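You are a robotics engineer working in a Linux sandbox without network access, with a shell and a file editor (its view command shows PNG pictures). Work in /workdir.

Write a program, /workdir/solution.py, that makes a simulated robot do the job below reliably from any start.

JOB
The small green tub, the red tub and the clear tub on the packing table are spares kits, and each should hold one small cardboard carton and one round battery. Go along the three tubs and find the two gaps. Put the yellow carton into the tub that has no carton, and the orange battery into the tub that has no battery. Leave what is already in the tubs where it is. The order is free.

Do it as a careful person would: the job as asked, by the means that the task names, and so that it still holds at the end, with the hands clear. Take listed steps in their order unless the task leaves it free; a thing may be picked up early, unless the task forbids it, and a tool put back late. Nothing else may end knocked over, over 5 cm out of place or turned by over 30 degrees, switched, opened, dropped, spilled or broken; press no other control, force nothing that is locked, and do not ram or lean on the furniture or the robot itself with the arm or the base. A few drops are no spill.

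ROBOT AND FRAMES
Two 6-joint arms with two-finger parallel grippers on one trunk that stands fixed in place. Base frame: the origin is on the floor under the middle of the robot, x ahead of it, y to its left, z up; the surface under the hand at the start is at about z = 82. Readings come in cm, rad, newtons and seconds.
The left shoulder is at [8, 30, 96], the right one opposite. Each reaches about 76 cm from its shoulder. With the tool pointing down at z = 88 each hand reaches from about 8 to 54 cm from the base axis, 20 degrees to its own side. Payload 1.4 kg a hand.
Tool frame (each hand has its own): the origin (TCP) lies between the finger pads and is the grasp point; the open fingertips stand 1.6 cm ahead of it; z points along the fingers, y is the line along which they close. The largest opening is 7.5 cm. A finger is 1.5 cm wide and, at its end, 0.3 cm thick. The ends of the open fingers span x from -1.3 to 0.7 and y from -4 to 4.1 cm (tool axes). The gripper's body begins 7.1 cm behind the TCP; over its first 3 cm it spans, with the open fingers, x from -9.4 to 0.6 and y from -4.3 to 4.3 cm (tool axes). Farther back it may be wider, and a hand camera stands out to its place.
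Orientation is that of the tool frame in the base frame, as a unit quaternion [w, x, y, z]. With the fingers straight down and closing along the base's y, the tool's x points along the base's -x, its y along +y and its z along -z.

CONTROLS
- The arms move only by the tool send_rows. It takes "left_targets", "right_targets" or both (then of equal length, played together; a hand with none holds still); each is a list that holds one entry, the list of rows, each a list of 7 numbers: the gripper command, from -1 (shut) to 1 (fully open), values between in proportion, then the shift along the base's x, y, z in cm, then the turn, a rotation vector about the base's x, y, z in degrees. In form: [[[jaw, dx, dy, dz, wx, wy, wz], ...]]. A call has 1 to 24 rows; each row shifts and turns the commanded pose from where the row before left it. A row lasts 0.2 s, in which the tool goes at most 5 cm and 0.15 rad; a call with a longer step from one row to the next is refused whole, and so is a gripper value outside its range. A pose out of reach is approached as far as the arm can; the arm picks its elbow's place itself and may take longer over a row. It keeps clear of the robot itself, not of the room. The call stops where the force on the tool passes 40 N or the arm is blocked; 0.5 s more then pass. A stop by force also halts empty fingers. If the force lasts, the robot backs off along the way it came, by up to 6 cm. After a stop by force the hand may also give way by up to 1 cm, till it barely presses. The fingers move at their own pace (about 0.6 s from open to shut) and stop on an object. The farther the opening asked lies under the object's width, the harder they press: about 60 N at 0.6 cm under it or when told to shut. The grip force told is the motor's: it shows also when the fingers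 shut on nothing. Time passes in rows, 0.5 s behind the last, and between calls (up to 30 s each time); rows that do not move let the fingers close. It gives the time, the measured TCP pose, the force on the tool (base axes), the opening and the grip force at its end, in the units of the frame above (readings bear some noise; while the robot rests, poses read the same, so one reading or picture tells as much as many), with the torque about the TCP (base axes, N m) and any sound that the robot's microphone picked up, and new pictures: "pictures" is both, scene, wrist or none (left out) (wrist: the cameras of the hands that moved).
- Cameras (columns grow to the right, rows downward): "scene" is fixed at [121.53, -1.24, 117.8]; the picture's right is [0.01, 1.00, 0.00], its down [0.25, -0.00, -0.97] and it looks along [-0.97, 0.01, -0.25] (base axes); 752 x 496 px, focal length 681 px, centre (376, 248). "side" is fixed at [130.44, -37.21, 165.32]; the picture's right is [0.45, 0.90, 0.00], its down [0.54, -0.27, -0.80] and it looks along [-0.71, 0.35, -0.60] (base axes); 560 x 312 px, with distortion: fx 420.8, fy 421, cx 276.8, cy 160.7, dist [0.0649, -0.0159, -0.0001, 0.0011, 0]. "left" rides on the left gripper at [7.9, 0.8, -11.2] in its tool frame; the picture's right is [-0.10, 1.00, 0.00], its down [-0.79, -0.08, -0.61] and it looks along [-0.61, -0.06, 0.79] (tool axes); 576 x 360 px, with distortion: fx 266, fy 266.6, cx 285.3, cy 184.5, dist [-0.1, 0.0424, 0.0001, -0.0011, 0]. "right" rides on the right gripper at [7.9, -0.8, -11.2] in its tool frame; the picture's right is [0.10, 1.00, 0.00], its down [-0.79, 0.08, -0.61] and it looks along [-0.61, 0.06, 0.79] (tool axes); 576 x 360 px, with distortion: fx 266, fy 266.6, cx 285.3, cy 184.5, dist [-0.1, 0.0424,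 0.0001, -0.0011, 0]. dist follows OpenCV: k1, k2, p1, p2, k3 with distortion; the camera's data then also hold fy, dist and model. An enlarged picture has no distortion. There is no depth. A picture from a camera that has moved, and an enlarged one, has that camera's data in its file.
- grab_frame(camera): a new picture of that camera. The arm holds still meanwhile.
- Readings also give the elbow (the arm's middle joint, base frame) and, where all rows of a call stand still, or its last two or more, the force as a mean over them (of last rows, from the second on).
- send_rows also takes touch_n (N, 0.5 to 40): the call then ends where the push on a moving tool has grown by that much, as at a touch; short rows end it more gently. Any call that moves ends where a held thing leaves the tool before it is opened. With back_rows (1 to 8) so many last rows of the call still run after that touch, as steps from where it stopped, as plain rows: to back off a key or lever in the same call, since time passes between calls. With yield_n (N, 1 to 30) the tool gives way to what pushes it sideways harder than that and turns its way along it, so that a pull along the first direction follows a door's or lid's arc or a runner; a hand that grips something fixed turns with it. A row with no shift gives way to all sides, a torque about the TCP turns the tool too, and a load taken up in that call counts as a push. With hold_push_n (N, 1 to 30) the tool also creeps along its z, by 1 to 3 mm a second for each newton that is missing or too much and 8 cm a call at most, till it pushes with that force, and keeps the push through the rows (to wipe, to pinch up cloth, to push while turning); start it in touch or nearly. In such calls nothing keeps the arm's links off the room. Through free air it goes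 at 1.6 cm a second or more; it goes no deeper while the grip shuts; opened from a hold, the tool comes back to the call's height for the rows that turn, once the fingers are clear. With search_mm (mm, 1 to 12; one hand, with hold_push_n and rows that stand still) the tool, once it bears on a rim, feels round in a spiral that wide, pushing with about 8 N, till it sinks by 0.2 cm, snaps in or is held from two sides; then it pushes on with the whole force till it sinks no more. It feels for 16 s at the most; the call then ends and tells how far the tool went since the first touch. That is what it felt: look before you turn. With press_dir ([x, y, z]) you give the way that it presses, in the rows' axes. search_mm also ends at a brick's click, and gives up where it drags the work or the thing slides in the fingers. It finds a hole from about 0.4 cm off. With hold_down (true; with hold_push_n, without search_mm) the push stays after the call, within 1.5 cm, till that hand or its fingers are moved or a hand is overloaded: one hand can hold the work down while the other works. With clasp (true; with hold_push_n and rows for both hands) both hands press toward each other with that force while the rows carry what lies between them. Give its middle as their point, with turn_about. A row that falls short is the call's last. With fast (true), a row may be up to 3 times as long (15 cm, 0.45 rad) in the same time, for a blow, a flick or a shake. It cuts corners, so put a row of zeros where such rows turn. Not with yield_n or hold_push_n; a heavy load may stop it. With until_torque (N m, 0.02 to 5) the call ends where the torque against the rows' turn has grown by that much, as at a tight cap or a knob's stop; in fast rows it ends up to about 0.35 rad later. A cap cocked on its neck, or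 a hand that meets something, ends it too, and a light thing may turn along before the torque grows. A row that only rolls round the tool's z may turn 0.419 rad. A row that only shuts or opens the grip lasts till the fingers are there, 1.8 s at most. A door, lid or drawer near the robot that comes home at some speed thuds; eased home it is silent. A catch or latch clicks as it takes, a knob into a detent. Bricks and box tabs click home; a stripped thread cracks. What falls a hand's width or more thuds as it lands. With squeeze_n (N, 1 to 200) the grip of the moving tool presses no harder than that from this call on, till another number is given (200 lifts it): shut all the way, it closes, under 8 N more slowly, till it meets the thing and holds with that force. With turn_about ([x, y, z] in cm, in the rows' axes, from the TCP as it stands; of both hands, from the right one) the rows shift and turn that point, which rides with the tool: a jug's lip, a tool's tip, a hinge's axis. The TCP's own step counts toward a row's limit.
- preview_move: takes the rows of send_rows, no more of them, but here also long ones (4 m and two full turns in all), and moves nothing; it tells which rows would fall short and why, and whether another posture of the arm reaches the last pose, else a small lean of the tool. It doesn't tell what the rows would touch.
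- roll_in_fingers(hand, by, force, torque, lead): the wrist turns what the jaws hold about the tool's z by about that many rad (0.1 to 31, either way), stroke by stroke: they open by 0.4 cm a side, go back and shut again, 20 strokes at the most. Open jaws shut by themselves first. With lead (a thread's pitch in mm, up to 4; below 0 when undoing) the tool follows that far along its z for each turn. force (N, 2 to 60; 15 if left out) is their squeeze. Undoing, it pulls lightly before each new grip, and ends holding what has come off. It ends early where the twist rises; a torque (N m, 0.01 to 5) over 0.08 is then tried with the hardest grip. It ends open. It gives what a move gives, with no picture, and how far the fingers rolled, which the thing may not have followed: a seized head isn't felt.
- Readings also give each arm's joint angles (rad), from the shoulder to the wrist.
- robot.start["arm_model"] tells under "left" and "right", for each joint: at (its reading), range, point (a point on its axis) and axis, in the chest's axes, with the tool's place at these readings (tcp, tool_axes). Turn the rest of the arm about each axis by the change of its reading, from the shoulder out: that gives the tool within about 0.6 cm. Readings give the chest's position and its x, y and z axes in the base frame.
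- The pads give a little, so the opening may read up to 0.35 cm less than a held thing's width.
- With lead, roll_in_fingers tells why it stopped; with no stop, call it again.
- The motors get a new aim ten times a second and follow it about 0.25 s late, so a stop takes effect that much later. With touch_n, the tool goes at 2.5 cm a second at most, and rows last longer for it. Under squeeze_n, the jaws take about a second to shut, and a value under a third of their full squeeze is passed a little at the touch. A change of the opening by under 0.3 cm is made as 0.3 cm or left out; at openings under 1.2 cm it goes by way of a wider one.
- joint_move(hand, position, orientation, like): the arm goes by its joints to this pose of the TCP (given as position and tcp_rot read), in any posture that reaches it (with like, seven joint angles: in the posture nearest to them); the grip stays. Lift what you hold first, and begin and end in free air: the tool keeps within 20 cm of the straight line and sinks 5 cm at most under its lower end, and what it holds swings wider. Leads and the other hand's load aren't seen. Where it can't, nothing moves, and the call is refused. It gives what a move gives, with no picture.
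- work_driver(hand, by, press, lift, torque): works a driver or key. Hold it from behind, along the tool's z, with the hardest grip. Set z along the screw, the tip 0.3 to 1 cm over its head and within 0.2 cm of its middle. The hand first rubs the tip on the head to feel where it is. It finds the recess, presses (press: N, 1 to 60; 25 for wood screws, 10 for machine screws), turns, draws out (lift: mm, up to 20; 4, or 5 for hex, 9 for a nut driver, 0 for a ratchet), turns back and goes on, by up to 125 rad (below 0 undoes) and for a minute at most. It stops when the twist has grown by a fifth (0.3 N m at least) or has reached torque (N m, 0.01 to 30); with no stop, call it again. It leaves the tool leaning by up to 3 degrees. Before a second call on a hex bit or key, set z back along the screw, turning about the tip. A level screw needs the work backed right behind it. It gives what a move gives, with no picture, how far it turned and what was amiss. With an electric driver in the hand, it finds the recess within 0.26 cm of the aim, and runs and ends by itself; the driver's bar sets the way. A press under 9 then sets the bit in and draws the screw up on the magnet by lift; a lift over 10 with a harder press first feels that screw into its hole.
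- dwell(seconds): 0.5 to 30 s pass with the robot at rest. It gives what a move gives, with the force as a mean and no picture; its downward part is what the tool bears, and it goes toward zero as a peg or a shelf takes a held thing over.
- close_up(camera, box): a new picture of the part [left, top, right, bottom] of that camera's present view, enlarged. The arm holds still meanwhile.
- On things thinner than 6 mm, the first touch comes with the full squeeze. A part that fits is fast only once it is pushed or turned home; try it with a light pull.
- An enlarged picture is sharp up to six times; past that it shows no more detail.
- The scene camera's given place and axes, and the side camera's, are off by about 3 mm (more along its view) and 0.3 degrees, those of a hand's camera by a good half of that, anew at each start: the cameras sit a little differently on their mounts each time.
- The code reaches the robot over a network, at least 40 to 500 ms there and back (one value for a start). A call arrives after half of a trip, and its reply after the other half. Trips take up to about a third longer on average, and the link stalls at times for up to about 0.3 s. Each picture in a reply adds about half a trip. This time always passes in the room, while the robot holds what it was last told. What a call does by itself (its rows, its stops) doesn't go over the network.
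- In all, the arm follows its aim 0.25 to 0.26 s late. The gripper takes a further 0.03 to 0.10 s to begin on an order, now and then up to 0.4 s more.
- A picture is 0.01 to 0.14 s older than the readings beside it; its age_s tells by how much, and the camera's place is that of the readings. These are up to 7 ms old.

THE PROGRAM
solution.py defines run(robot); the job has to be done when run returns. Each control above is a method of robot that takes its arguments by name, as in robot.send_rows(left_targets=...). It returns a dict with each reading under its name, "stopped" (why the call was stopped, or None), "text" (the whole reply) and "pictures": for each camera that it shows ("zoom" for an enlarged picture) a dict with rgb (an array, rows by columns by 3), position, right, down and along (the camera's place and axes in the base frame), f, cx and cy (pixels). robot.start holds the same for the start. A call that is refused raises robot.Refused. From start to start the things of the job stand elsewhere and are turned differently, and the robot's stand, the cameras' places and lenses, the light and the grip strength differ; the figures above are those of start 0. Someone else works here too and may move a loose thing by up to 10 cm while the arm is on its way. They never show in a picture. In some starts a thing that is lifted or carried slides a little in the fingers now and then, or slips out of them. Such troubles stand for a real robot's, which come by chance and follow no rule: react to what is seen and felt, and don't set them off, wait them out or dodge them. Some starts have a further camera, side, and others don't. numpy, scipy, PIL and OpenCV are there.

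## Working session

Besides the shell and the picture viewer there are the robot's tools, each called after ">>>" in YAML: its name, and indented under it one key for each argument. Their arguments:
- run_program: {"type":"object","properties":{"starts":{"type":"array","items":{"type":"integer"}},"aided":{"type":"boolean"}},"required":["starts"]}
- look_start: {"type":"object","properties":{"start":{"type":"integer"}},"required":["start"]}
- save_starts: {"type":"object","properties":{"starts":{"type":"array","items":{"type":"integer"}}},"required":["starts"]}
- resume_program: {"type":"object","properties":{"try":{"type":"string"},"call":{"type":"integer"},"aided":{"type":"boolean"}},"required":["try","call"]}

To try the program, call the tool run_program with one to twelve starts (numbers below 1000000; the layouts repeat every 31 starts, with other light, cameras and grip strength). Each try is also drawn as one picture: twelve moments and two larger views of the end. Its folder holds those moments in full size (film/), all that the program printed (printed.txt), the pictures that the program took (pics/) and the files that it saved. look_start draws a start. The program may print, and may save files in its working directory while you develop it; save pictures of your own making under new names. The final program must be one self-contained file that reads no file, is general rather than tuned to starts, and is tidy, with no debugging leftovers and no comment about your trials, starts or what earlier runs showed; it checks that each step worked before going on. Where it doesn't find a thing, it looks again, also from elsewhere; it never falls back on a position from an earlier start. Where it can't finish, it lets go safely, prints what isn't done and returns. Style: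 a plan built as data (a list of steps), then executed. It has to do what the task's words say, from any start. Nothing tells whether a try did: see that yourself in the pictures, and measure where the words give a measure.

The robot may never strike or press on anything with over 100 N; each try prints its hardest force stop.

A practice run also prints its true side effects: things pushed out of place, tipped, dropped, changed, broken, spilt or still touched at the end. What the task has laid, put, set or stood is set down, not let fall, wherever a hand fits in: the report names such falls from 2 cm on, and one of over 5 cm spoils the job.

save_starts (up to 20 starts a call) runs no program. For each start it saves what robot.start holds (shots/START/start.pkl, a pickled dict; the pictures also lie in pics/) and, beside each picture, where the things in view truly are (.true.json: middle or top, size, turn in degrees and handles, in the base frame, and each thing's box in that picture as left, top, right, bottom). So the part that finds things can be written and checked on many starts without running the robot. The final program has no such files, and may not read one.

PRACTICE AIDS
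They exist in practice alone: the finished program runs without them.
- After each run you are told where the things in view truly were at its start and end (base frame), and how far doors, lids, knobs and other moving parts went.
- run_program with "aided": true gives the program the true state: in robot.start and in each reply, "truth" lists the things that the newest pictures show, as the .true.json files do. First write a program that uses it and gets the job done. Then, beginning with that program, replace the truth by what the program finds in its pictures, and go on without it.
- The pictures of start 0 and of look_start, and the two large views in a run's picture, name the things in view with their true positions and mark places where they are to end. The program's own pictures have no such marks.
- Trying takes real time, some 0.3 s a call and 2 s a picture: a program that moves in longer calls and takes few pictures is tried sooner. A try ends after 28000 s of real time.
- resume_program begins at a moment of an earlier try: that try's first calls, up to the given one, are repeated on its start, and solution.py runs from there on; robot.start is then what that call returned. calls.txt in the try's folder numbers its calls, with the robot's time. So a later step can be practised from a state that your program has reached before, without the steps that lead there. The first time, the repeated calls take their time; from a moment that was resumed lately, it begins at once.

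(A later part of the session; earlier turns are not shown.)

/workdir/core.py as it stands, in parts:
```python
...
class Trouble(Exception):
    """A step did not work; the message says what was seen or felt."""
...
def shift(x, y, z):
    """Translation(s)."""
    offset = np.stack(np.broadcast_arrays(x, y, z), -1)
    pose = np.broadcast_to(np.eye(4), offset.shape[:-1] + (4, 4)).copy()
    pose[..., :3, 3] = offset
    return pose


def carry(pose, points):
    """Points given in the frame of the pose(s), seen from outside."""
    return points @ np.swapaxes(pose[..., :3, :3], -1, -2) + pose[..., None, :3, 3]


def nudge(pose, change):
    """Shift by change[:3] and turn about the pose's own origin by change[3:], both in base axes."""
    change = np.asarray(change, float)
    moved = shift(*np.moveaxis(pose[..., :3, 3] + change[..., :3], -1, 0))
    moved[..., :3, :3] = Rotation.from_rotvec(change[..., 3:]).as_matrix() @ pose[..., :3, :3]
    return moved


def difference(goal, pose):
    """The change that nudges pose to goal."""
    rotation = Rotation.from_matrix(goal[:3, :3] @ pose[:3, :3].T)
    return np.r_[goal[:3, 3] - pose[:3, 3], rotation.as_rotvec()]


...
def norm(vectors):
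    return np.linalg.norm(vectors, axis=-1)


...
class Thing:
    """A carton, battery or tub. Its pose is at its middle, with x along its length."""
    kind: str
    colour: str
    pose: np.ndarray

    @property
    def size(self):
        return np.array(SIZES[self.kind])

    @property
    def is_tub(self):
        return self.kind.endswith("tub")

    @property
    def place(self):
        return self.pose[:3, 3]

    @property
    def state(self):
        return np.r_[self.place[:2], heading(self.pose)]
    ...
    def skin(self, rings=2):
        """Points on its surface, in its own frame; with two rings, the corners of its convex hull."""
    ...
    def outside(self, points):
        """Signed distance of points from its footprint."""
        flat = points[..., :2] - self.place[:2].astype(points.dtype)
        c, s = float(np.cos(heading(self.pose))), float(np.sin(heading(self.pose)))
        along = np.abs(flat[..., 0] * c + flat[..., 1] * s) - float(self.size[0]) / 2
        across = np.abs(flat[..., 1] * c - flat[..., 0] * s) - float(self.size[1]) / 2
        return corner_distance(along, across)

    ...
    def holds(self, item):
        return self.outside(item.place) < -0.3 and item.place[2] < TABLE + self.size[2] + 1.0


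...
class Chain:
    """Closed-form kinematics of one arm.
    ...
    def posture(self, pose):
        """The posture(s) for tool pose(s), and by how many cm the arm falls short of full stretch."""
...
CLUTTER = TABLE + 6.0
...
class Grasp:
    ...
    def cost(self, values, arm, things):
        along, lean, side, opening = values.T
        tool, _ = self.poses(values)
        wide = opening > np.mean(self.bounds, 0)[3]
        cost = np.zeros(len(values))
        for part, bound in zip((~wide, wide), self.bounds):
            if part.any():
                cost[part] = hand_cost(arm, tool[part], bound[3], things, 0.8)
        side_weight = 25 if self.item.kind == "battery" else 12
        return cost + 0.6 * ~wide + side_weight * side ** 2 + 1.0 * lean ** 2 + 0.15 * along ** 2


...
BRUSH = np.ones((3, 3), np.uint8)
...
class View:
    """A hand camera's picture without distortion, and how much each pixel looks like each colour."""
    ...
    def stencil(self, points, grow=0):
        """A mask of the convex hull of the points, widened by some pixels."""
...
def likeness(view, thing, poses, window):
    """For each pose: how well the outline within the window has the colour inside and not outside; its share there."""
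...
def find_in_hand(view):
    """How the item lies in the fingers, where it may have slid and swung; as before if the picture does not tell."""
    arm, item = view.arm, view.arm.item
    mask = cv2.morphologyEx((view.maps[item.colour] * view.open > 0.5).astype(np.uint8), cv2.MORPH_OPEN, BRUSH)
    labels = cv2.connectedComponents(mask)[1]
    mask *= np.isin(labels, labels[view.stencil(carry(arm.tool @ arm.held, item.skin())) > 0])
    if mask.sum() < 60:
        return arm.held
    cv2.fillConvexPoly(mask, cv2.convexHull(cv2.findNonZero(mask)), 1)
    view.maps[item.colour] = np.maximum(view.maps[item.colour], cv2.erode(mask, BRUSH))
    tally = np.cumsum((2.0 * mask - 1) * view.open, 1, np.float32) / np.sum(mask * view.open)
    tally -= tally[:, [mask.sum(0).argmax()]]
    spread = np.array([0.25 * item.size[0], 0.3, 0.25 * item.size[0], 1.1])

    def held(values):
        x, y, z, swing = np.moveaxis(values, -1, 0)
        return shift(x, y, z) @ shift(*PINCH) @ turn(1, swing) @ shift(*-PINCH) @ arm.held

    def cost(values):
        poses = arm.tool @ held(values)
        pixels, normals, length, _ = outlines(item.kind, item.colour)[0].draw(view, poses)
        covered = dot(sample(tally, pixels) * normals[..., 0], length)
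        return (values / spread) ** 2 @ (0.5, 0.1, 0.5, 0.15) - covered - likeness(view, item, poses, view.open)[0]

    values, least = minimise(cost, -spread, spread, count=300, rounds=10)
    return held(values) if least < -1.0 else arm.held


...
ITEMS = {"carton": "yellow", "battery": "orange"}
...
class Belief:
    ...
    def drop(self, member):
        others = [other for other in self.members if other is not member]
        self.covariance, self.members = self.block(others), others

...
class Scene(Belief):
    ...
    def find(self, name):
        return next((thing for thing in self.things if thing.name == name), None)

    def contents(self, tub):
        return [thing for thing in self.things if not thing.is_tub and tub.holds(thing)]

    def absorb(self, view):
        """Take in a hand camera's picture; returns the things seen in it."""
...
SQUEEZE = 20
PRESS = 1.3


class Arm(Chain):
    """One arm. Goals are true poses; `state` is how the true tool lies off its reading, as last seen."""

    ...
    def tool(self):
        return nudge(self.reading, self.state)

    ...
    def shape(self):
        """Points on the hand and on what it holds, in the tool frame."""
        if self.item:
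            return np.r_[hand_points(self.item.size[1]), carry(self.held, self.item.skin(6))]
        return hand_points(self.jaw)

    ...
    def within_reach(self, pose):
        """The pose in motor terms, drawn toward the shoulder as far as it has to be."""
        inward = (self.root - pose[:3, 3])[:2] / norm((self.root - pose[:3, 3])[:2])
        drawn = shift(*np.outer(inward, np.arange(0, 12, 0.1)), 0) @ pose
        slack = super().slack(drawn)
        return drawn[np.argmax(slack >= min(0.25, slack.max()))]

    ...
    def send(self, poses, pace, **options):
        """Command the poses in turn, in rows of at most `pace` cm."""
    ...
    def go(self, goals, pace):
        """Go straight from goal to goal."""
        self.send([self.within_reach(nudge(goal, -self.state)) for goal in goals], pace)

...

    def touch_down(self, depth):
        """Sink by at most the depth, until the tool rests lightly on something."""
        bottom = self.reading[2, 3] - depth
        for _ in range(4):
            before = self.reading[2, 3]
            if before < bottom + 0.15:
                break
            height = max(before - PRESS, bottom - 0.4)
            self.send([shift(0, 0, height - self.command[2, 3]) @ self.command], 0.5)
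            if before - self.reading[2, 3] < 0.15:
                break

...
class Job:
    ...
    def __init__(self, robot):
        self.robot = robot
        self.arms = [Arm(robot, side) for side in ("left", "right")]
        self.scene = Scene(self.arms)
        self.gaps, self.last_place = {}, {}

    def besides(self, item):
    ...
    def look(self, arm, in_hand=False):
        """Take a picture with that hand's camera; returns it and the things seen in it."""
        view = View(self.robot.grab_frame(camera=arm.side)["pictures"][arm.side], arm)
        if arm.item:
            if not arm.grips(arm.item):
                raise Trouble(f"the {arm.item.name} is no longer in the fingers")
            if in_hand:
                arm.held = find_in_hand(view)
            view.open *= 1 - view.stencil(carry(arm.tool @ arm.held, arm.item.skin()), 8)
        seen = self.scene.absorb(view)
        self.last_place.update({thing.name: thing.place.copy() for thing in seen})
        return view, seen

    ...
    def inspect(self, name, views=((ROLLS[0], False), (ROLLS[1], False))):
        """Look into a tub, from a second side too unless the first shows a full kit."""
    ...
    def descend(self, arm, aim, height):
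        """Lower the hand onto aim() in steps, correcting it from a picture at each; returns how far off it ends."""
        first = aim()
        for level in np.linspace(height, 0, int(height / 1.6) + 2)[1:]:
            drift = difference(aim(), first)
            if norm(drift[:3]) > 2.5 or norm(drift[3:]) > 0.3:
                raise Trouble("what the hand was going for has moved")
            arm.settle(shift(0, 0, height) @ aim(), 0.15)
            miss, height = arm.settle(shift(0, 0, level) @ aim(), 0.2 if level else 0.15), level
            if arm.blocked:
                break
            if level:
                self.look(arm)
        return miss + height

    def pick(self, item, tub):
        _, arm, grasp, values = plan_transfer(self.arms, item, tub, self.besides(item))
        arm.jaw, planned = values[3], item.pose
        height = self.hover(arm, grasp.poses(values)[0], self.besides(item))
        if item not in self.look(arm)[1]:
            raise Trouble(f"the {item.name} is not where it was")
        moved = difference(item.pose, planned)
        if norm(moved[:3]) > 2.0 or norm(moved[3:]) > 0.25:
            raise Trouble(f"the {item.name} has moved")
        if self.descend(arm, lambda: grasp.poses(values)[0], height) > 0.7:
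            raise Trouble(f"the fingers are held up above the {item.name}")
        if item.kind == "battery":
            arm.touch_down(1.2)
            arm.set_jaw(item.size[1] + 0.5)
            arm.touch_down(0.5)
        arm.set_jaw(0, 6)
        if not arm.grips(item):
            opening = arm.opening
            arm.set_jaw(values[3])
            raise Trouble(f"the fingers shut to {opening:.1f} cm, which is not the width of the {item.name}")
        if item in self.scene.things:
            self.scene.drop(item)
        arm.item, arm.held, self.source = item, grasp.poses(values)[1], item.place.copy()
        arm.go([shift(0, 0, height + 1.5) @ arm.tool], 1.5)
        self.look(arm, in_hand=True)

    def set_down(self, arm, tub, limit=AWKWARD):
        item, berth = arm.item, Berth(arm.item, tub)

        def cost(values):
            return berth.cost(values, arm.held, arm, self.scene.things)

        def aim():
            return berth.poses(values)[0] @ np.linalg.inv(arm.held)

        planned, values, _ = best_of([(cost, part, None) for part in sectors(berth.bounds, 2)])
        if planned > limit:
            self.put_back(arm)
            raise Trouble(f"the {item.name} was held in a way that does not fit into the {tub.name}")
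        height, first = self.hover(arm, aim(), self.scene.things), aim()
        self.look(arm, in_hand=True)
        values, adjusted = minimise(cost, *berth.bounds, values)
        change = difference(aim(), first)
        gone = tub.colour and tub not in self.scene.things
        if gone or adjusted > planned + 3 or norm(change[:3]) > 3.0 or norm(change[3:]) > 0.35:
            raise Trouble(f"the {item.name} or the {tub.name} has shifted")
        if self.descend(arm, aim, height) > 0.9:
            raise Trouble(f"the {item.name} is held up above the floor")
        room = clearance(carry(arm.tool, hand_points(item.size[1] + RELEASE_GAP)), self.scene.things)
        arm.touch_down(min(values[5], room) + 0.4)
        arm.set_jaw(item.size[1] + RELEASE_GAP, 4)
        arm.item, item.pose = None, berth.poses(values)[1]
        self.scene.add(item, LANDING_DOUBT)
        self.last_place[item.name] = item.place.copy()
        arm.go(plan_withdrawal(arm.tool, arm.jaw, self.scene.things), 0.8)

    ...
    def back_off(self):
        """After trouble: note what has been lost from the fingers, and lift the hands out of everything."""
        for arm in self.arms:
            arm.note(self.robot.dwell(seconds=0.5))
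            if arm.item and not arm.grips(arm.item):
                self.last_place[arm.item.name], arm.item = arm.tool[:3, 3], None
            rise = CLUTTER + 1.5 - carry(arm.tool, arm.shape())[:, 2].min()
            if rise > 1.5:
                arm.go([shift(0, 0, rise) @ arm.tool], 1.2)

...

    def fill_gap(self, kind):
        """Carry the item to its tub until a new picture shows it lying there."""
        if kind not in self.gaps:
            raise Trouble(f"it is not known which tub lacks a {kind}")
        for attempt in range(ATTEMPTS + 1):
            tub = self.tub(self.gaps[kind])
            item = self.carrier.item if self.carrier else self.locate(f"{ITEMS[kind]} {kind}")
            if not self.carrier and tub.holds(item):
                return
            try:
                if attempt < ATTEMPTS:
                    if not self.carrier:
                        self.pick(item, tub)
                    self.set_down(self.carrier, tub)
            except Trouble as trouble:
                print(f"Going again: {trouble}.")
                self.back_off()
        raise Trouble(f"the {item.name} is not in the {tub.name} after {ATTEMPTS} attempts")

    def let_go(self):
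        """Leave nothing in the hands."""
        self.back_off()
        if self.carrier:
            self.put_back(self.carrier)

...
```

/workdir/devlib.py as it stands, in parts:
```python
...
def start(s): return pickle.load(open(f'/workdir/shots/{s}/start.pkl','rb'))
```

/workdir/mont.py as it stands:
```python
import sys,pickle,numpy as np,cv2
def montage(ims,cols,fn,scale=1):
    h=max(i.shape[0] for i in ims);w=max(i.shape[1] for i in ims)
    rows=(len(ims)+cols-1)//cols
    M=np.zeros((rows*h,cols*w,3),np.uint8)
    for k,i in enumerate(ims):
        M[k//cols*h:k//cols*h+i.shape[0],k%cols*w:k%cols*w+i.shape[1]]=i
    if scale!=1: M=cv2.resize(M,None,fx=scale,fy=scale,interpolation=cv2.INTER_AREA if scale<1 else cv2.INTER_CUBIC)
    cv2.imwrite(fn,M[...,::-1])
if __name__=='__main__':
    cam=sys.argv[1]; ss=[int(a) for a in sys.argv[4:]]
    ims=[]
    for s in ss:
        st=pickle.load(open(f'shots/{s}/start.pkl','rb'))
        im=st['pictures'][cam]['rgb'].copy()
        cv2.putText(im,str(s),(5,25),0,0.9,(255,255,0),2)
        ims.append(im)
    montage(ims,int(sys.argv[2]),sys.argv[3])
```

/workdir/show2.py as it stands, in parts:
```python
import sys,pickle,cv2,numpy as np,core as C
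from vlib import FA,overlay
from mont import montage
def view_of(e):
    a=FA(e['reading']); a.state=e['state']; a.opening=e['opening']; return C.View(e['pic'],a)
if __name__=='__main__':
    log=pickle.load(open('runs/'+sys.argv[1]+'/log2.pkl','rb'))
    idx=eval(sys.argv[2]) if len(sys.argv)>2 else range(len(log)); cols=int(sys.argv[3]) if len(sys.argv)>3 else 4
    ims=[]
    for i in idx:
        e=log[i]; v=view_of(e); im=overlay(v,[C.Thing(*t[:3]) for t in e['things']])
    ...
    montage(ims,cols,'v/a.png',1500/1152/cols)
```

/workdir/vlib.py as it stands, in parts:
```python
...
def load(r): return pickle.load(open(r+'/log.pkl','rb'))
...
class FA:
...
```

```bash
cd /workdir; python - <<'E'
import pickle,glob,numpy as np,core as C,devlib as D
st=D.start(17); CH={h:C.Chain(st['arm_model'][h],np.array(st['chest position'])) for h in('left','right')}
print(np.sort([CH[e['side']].posture(e['reading'])[1] for r in glob.glob('runs/010*/log2.pkl') for e in pickle.load(open(r,'rb'))])[:20].round(2))
E
grep -A32 "LOOK 11" runs/010_start30/events.txt | cut -c1-150 | head -24;  python t11.py 010_start30 "range(11,17)" | cut -c1-260; python show2.py 010_start30 "[2,3,11,12,13,14,15,21,22,23,24]"
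```

```text
[0.35 0.36 0.6  0.68 0.68 0.73 0.77 0.85 0.88 0.94 0.94 1.01 1.02 1.03
 1.08 1.09 1.09 1.09 1.1  1.1 ]
 119.7 LOOK 11 r fill_gap>pick tool [ 50.81 -13.23  89.2 ] err [ 0.23 -0.03  0.27] [-2.8 -1.9 -0.6] ['green tub', 'red tub', 'orange battery', 'blue c
 119.7    held change [-0.36 -0.09 -0.09] [ 0. -1.  0.] opening 2.73
 119.7    best_of cost 12.5 [ 0.86  1.39 -1.71 -0.46  0.28  0.1 ]
 128.7    settle z90.6 miss [ 0.02 -0.02  0.46] lead [0.09 0.03 1.37]
 128.7 LOOK 12 r fill_gap>set_down tool [67.92 -4.06 89.96] err [0.4  0.03 0.04] [-2.4 -1.6 -0.5] ['green tub', 'red tub']
 128.7    held change [-0.08  0.1  -0.47] [ 0. -5.  0.] opening 2.73
 134.6    settle z90.5 miss [-0.02 -0.   -0.36] lead [ 0.13 -0.18  0.25]
 136.0    settle z89.0 miss [-0.14  0.05 -0.16] lead [-0.02 -0.13  0.09]
 136.0 LOOK 13 r fill_gap>set_down>descend tool [67.8  -4.01 89.34] err [0.34 0.06 0.22] [-2.2 -2.  -0.6] ['green tub', 'red tub']
 139.7    settle z89.0 miss [-0.01 -0.04  0.09] lead [-0.09 -0.32  0.2 ]
 142.9    settle z87.5 miss [-0.05 -0.08  0.04] lead [ 0.02 -0.09  0.9 ]
 142.9 LOOK 14 r fill_gap>set_down>descend tool [67.96 -4.03 87.33] err [0.55 0.08 0.09] [-2.4 -2.1 -0.3] ['green tub', 'red tub']
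 145.8    settle z87.5 miss [0.04 0.03 0.  ] lead [-0.05  0.13  1.3 ]
 150.8    settle z86.0 miss [ 0.02 -0.07 -0.05] lead [-0.26 -0.06 -0.36]
 152.9    touch_down depth 0.52 z85.74 lead [-0.3  -0.09 -0.61]
 154.6    set_jaw 3.60 -> 3.61
 166.6 LOOK 15 r fill_gap>locate tool [61.02 -9.27 96.49] err [ 0.61 -0.34  0.48] [-2.5 -2.6  0.7] ['green tub', 'red tub', 'yellow carton', 'orange b
 166.6 PRINT Done: put the yellow carton into its tub.
 184.4 LOOK 16 l fill_gap>locate tool [54.67  6.46 99.43] err [0.23 0.16 0.05] [ 1.7 -0.6  0.1] ['green tub', 'yellow carton', 'orange battery', 'blue
 184.4    best_of cost 15.2 [-0.42  0.61 -0.07  3.37 -2.54  3.29  0.09  0.03 -0.58  1.13]
 205.0    settle z88.2 miss [-0.03  0.03  0.12] lead [0.31 0.01 0.85]
 205.0 LOOK 17 l fill_gap>pick tool [58.94  1.38 87.58] err [ 0.39 -0.38 -0.44] [ 3.2 -0.3 -0.4] ['green tub', 'red tub', 'orange battery', 'clear tub
 209.2    settle z88.2 miss [0.06 0.04 0.11] lead [ 0.21 -0.1   1.37]
 211.4    settle z86.7 miss [ 0.09  0.1  -0.  ] lead [0.29 0.08 0.74]
11 sl5.1  | held [ 0.18 -0.37  0.01] z 88.3 tilt -0 [('yaw', 83.0), ('tilt', 7), ('foot_top_z', [86.6, 89.9])]
12 sl0.7 | green tub [ 0.38 -0.19] 3 hand 4.17@[ 0.45 -1.93  0.4 ]| blue batt [ 0.47 -0.01] 1 hand 4.80@[ 0.45 -1.67  1.6 ] | held [ 0.26 -0.35  0.18] z 89.7 tilt 31 [('yaw', 83.0), ('tilt', 29), ('foot_top_z', [86.6, 92.9])]
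13 sl0.9 | green tub [ 0.37 -0.32] 3 hand 3.65@[ 0.45 -1.93  0.4 ]| orange ba [ 0.25 -0.16] -1 hand 7.10@[  8.8   1.9 -10.3]| blue batt [ 0.48 -0.02] 1 hand 4.28@[ 0.45 -1.67  1.6 ] | held [ 0.34 -0.39  0.28] z 89.0 tilt 32 [('yaw', 83.0), ('tilt', 29), ('foot
14 sl1.3 | green tub [ 0.65 -0.26] 1 hand 2.40@[ 0.45 -2.43 -1.6 ]| orange ba [ 0.21 -0.16] -1 hand 5.47@[  8.8   1.9 -10.3]| blue batt [ 1.04 -0.13] -1 hand 2.66@[ 0.45 -1.66  1.6 ] | held [ 0.5  -0.3   0.27] z 87.0 tilt 31 [('yaw', 84.0), ('tilt', 29), ('foo
15 sl2.5 
16 sl2.2 
```

View /workdir/v/a.png

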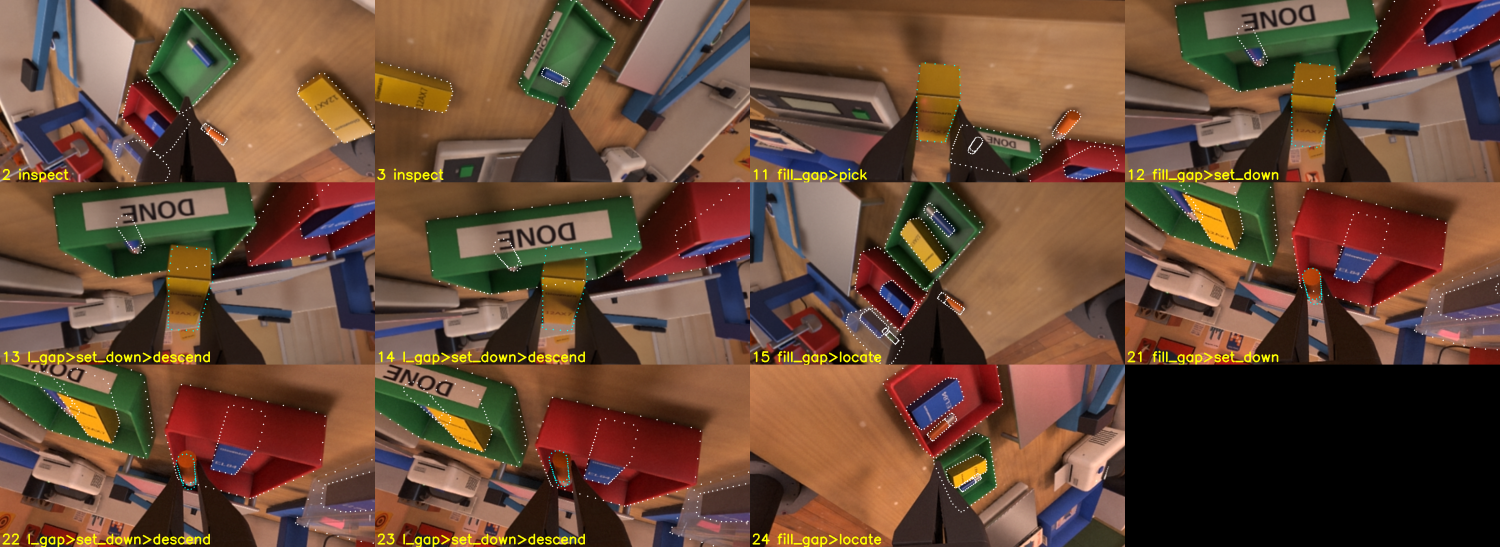

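```bash
cd /workdir; python - <<'E'
def sub(f,a,b):
    s=open(f).read(); assert s.count(a)==1,(f,a,s.count(a)); open(f,'w').write(s.replace(a,b))
f='src/p4_arm.py'
sub(f,'''    @property
    def blocked(self):
        """The tool trails its command by more than the soft joints explain."""
        lead = (self.command - self.reading)[:3, 3]
        return norm(lead[:2]) > 1.1 or lead[2] < -PRESS - 0.1

''','')
sub(f,'''PRESS = 1.3
''','''PRESS = 1.3
SAG = 1.1
# How far the command may lead the reading in free air, for the joints' friction and softness.
LEADS = np.array([(-0.6, -0.6, -1.1, -0.04, -0.04, -0.04), (0.6, 0.6, 1.8, 0.04, 0.04, 0.04)])
''')
s=open(f).read(); i=s.index('    def go('); j=s.index('    def touch_down')
s=s[:i]+'''    def rise(self, goals, pace):
        """Take up the joints' sag, then go straight from goal to goal."""
        poses = [self.reading] + [nudge(goal, -self.state) for goal in goals]
        self.send([self.within_reach(shift(0, 0, SAG) @ pose) for pose in poses], pace)

    def settle(self, goal, tolerance):
        """Go straight to the goal, adding the lead that the soft joints need; returns how far off it ends."""
        for _ in range(5):
            miss, before = difference(goal, self.tool), self.reading
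            if norm(miss[:3] * (1, 1, 0.6)) < tolerance and norm(miss[3:]) < 0.02:
                break
            lead = difference(self.command, before)
            self.send([self.within_reach(nudge(before, np.clip(lead, *LEADS) + miss))], 0.8)
            if norm((lead - np.clip(lead, *LEADS))[:3]) > 0.2 and norm(difference(self.reading, before)[:3]) < 0.15:
                break
        return norm(difference(goal, self.tool)[:3])

'''+s[j:]
open(f,'w').write(s)
f='src/p5_job.py'
s=open(f).read().replace('arm.go(','arm.rise('); open(f,'w').write(s)
sub(f,'''            if arm.blocked:
                break
''','''            if miss > 0.9:
                break
''')
sub(f,'''shift(0, 0, height + 1.5) @ arm.tool''','''shift(0, 0, height) @ arm.tool''')
sub(f,'''        arm.item, arm.held, self.source = item, grasp.poses(values)[1], item.place.copy()
''','''        arm.item, arm.held = item, grasp.poses(values)[1]
        self.source, self.stalls = item.place.copy(), 0
''')
sub(f,'''        self.gaps, self.last_place = {}, {}
''','''        self.gaps, self.last_place, self.inspected = {}, {}, {}
        self.source, self.stalls = None, 0
''')
sub(f,'''        if self.descend(arm, aim, height) > 0.9:
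            raise Trouble(f"the {item.name} is held up above the floor")
''','''        short = self.descend(arm, aim, height)
        if short > (1.9 if self.stalls else 1.0):
            self.stalls += 1
            raise Trouble(f"the {item.name} is held up {short:.1f} cm before its place")
''')
sub(f,'''        arm.touch_down(min(values[5], room) + 0.4)
''','''        arm.touch_down(min(values[5] + 1.2, room + 0.3))
''')
sub(f,'''            rise = CLUTTER + 1.5 - carry(arm.tool, arm.shape())[:, 2].min()
            if rise > 1.5:
''','''            rise = CLUTTER + 0.5 - carry(arm.tool, arm.shape())[:, 2].min()
            if rise > 0.5:
''')
sub(f,'''            self.scene.absorb(view)
            if min(''','''            self.scene.absorb(view)
            self.inspected[name] = self.tub(name).pose
            if min(''')
sub(f,'''            tub = self.tub(self.gaps[kind])
            item = self''','''            tub = self.receiver(kind)
            item = self''')
sub(f,'''    def fill_gap(self, kind):
        """Carry the item to its tub until a new picture shows it lying there."""
        if kind not in self.gaps:
            raise Trouble(f"it is not known which tub lacks a {kind}")
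''','''    def receiver(self, kind):
        """The tub that lacks this kind; if it has been moved, it is looked into anew with empty hands."""
        if kind not in self.gaps:
            raise Trouble(f"it is not known which tub lacks a {kind}")
        name = self.gaps[kind]
        tub, was = self.scene.find(name), Thing(name, "", self.inspected[name])
        if not tub or was.outside(carry(tub.pose, tub.skin())).max() > 2.5:
            self.let_go()
            for thing in self.scene.contents(was):
                self.scene.drop(thing)
            self.inspect(name)
        return self.tub(name)

    def fill_gap(self, kind):
        """Carry the item to its tub until a new picture shows it lying there."""
''')
sub('src/p2_plan.py','0.15 * along ** 2','0.35 * along ** 2')
f='src/p3b_find.py'
sub(f,'''    tally = np.cumsum((2.0 * mask - 1) * view.open, 1, np.float32) / np.sum(mask * view.open)
''','''    window = view.open
    if item.kind == "carton":
        # Its glossy top may mirror the room, so a lack of yellow tells nothing there.
        top = view.stencil(carry(arm.tool @ arm.held, item.skin()[1::2]), 4)
        window = window * (1 - top * (1 - cv2.erode(mask, BRUSH, iterations=3)))
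    tally = np.cumsum((2.0 * mask - 1) * window, 1, np.float32) / np.sum(mask * view.open)
''')
sub(f,'likeness(view, item, poses, view.open)[0]\n\n    values, least','likeness(view, item, poses, window)[0]\n\n    values, least')
E
./build.sh; python -c "
import core as C,numpy as np; print(C.Thing('carton','',np.eye(4)).skin()[1::2])"; python t10.py 009 010 | sed 's/|[0-9]*b [^|]*//g'
```

```text
[[-3.75 -1.4   1.4 ]
 [-3.75  1.4   1.4 ]
 [ 3.75 -1.4   1.4 ]
 [ 3.75  1.4   1.4 ]]
009_start28 |13c [-0.1  0.1  0. ] f+0.0 h+0.0 s1.8 |14c [-0.1 -0.1 -0.1] f-0.1 h-0.0 s1.9 |15c [-0.2  0.1 -0. ] f-0.1 h+0.0 s1.8 
010_start14 |11c [ 0.2 -0.3 -0.1] f-0.4 h+0.4 s1.8 |12c [-0.  -0.7  0. ] f-0.1 h+0.2 s1.8 
010_start17 |11c [-0.1 -0.1 -0. ] f-0.2 h+0.4 s1.8 |12c [-0.  -0.3  0. ] f+0.1 h-0.2 s1.8 
010_start20 |11c [-0.3  0.5 -0. ] f-0.1 h+0.2 s1.7 |12c [ 0.1  0.2 -0.4] f-0.7 h+0.7 s1.7 
010_start22 |12c [ 0.3 -0.2  0.2] f+0.2 h-0.1 s1.8 |13c [ 0.4 -0.3 -0.2] f-0.1 h-0.2 s1.7 
010_start23 |11c [-0.1  0.5 -0.2] f-0.4 h+0.4 s1.8 |12c [0.1 0.5 0.3] f+0.2 h+0.3 s1.8 
010_start25 |13c [ 0.6 -0.3 -0. ] f-0.0 h+0.0 s1.8 |14c [ 0.5 -0.1 -0.1] f+0.0 h-0.3 s1.8 
010_start30 |11c [ 0.1 -0.4 -0. ] f-0.0 h+0.1 s1.8 |12c [ 0.2 -0.3 -0.1] f+0.0 h-0.4 s1.8 
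010_start6 |12c [ 0.1 -0.1  0. ] f-0.1 h+0.2 s1.8 |13c [ 0.1 -0.1 -0.4] f-0.2 h-0.5 s1.9 
```

```bash
cd /workdir; python - <<'E'
import pickle,glob,numpy as np,core as C,cv2
from vlib import FA,overlay
np.set_printoptions(precision=1,suppress=True,linewidth=200)
for r in sorted(glob.glob('runs/00[5-7]*/log.pkl')):
  s=r[5:-8]
  for i,e in enumerate(pickle.load(open(r,'rb'))):
    if e['tag'] in('lifted','place_hover') and e.get('item'):
        a=FA(e['reading']); a.opening=e['opening']; v=C.View(e['pic'],a); a.item=C.Thing(e['item'],C.ITEMS[e['item']],np.eye(4)); a.held=e['held']
        h=C.find_in_hand(v); d=C.difference(h,e['held']); H=a.tool@h
        w=min((t for t in e['truth'] if t['name']==('valve carton' if e['item']=='carton' else 'rechargeable cell')),key=lambda t:C.norm(np.array(t['centre'])-H[:3,3]),default={})
        z=C.carry(H,a.item.skin())[:,2]; f=w.get('foot_top_z',[0,0])
        s+=f" |{e['item'][0]} {np.degrees(d[4]):.0f}° {C.norm(d[:3]):.1f} h{np.ptp(z)-np.ptp(f):+.1f}"
  print(s)
E
grep -h "inspect" runs/010*/events.txt | grep -v LOOK | head; python - <<'E'
import pickle,glob,sys
sys.path.insert(0,'/workdir')
import core as C
for r in sorted(glob.glob('/workdir/runs/010*/log2.pkl')):
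    L=pickle.load(open(r,'rb')); e=next(e for e in L if 'fill_gap' in e['tag']); T=[(C.Thing(*t[:3]),t[3]) for t in e['before']]
    print(r[14:-9],[x['tag'][:4] for x in L].index('fill'),' '.join(f"{u.colour}({s0:.2f}):"+','.join(f'{t.colour[0]}{t.kind[0]}{s:.2f}' for t,s in T if not t.is_tub and u.holds(t)) for u,s0 in T if u.is_tub))
E
```

```text
010_start14 7 green(0.92):bb1.13 red(0.96):bc0.98 clear(1.23):bc0.98,gb1.01
010_start17 7 green(0.97):bb1.18 red(0.94):bc0.98 clear(1.24):bc0.97,gb1.06
010_start20 7 green(0.94):bb1.17 red(0.97):bc0.98 clear(1.24):bc0.97,gb1.05
010_start22 8 green(0.98):bb1.15 red(0.88):bc0.94 clear(1.31):bc0.95,gb1.01
010_start23 7 green(0.98):bb1.06 red(0.81):bc0.97 clear(1.14):bc0.96,gb1.01
010_start25 7 green(0.98):bb1.07 red(0.92):bc0.98 clear(1.24):bc0.96,gb1.05
010_start30 7 green(0.97):bb1.12 red(0.89):bc0.96 clear(1.26):bc0.95,gb1.00
010_start6 8 green(0.95):bb1.03 red(0.93):bc0.96 clear(1.17):bc0.89,gb0.96Traceback (most recent call last):
  File "<stdin>", line 10, in <module>
KeyError: 'truth'
```

```bash
cd /workdir; python - <<'E'
import pickle,glob,numpy as np,core as C,cv2
from vlib import FA,overlay
np.set_printoptions(precision=1,suppress=True,linewidth=200)
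for r in sorted(glob.glob('runs/00[5-7]*/log.pkl')):
  s=r[5:-8]
  for i,e in enumerate(pickle.load(open(r,'rb'))):
    if e['tag'] in('lifted','place_hover') and e.get('item'):
        a=FA(e['reading']); a.opening=e['opening']; v=C.View(e['pic'],a); a.item=C.Thing(e['item'],C.ITEMS[e['item']],np.eye(4)); a.held=e['held']
        h=C.find_in_hand(v); d=C.difference(h,e['held']); H=a.tool@h
        s+=f" |{e['item'][0]} {np.degrees(d[4]):.0f}° {C.norm(d[:3]):.1f}"
  print(s)
E
cp dev.py solution.py
```

```text
005_start0 |c -3° 0.3 |c -2° 0.2
005_start22 |c -2° 0.4 |c 2° 0.2
006_start26
006_start29
007_start1 |c -4° 0.5 |c -3° 0.5 |b 24° 1.0 |b 30° 0.9
007_start14 |c -5° 0.2 |c -4° 0.7 |b 0° 0.0 |b 0° 0.0
007_start20 |c 2° 0.8 |c 8° 0.5 |b 4° 0.1 |b 5° 0.2
007_start23 |c 18° 0.3 |c 9° 0.1
007_start28 |c -2° 0.2 |c 2° 0.2 |b 28° 0.6 |b 0° 0.0
007_start36 |c -5° 0.4 |c 5° 0.3 |b 1° 0.3 |b 2° 0.2
007_start53 |c -1° 0.4 |c 3° 0.1 |b 29° 0.3 |b 28° 0.5
007_start6
```

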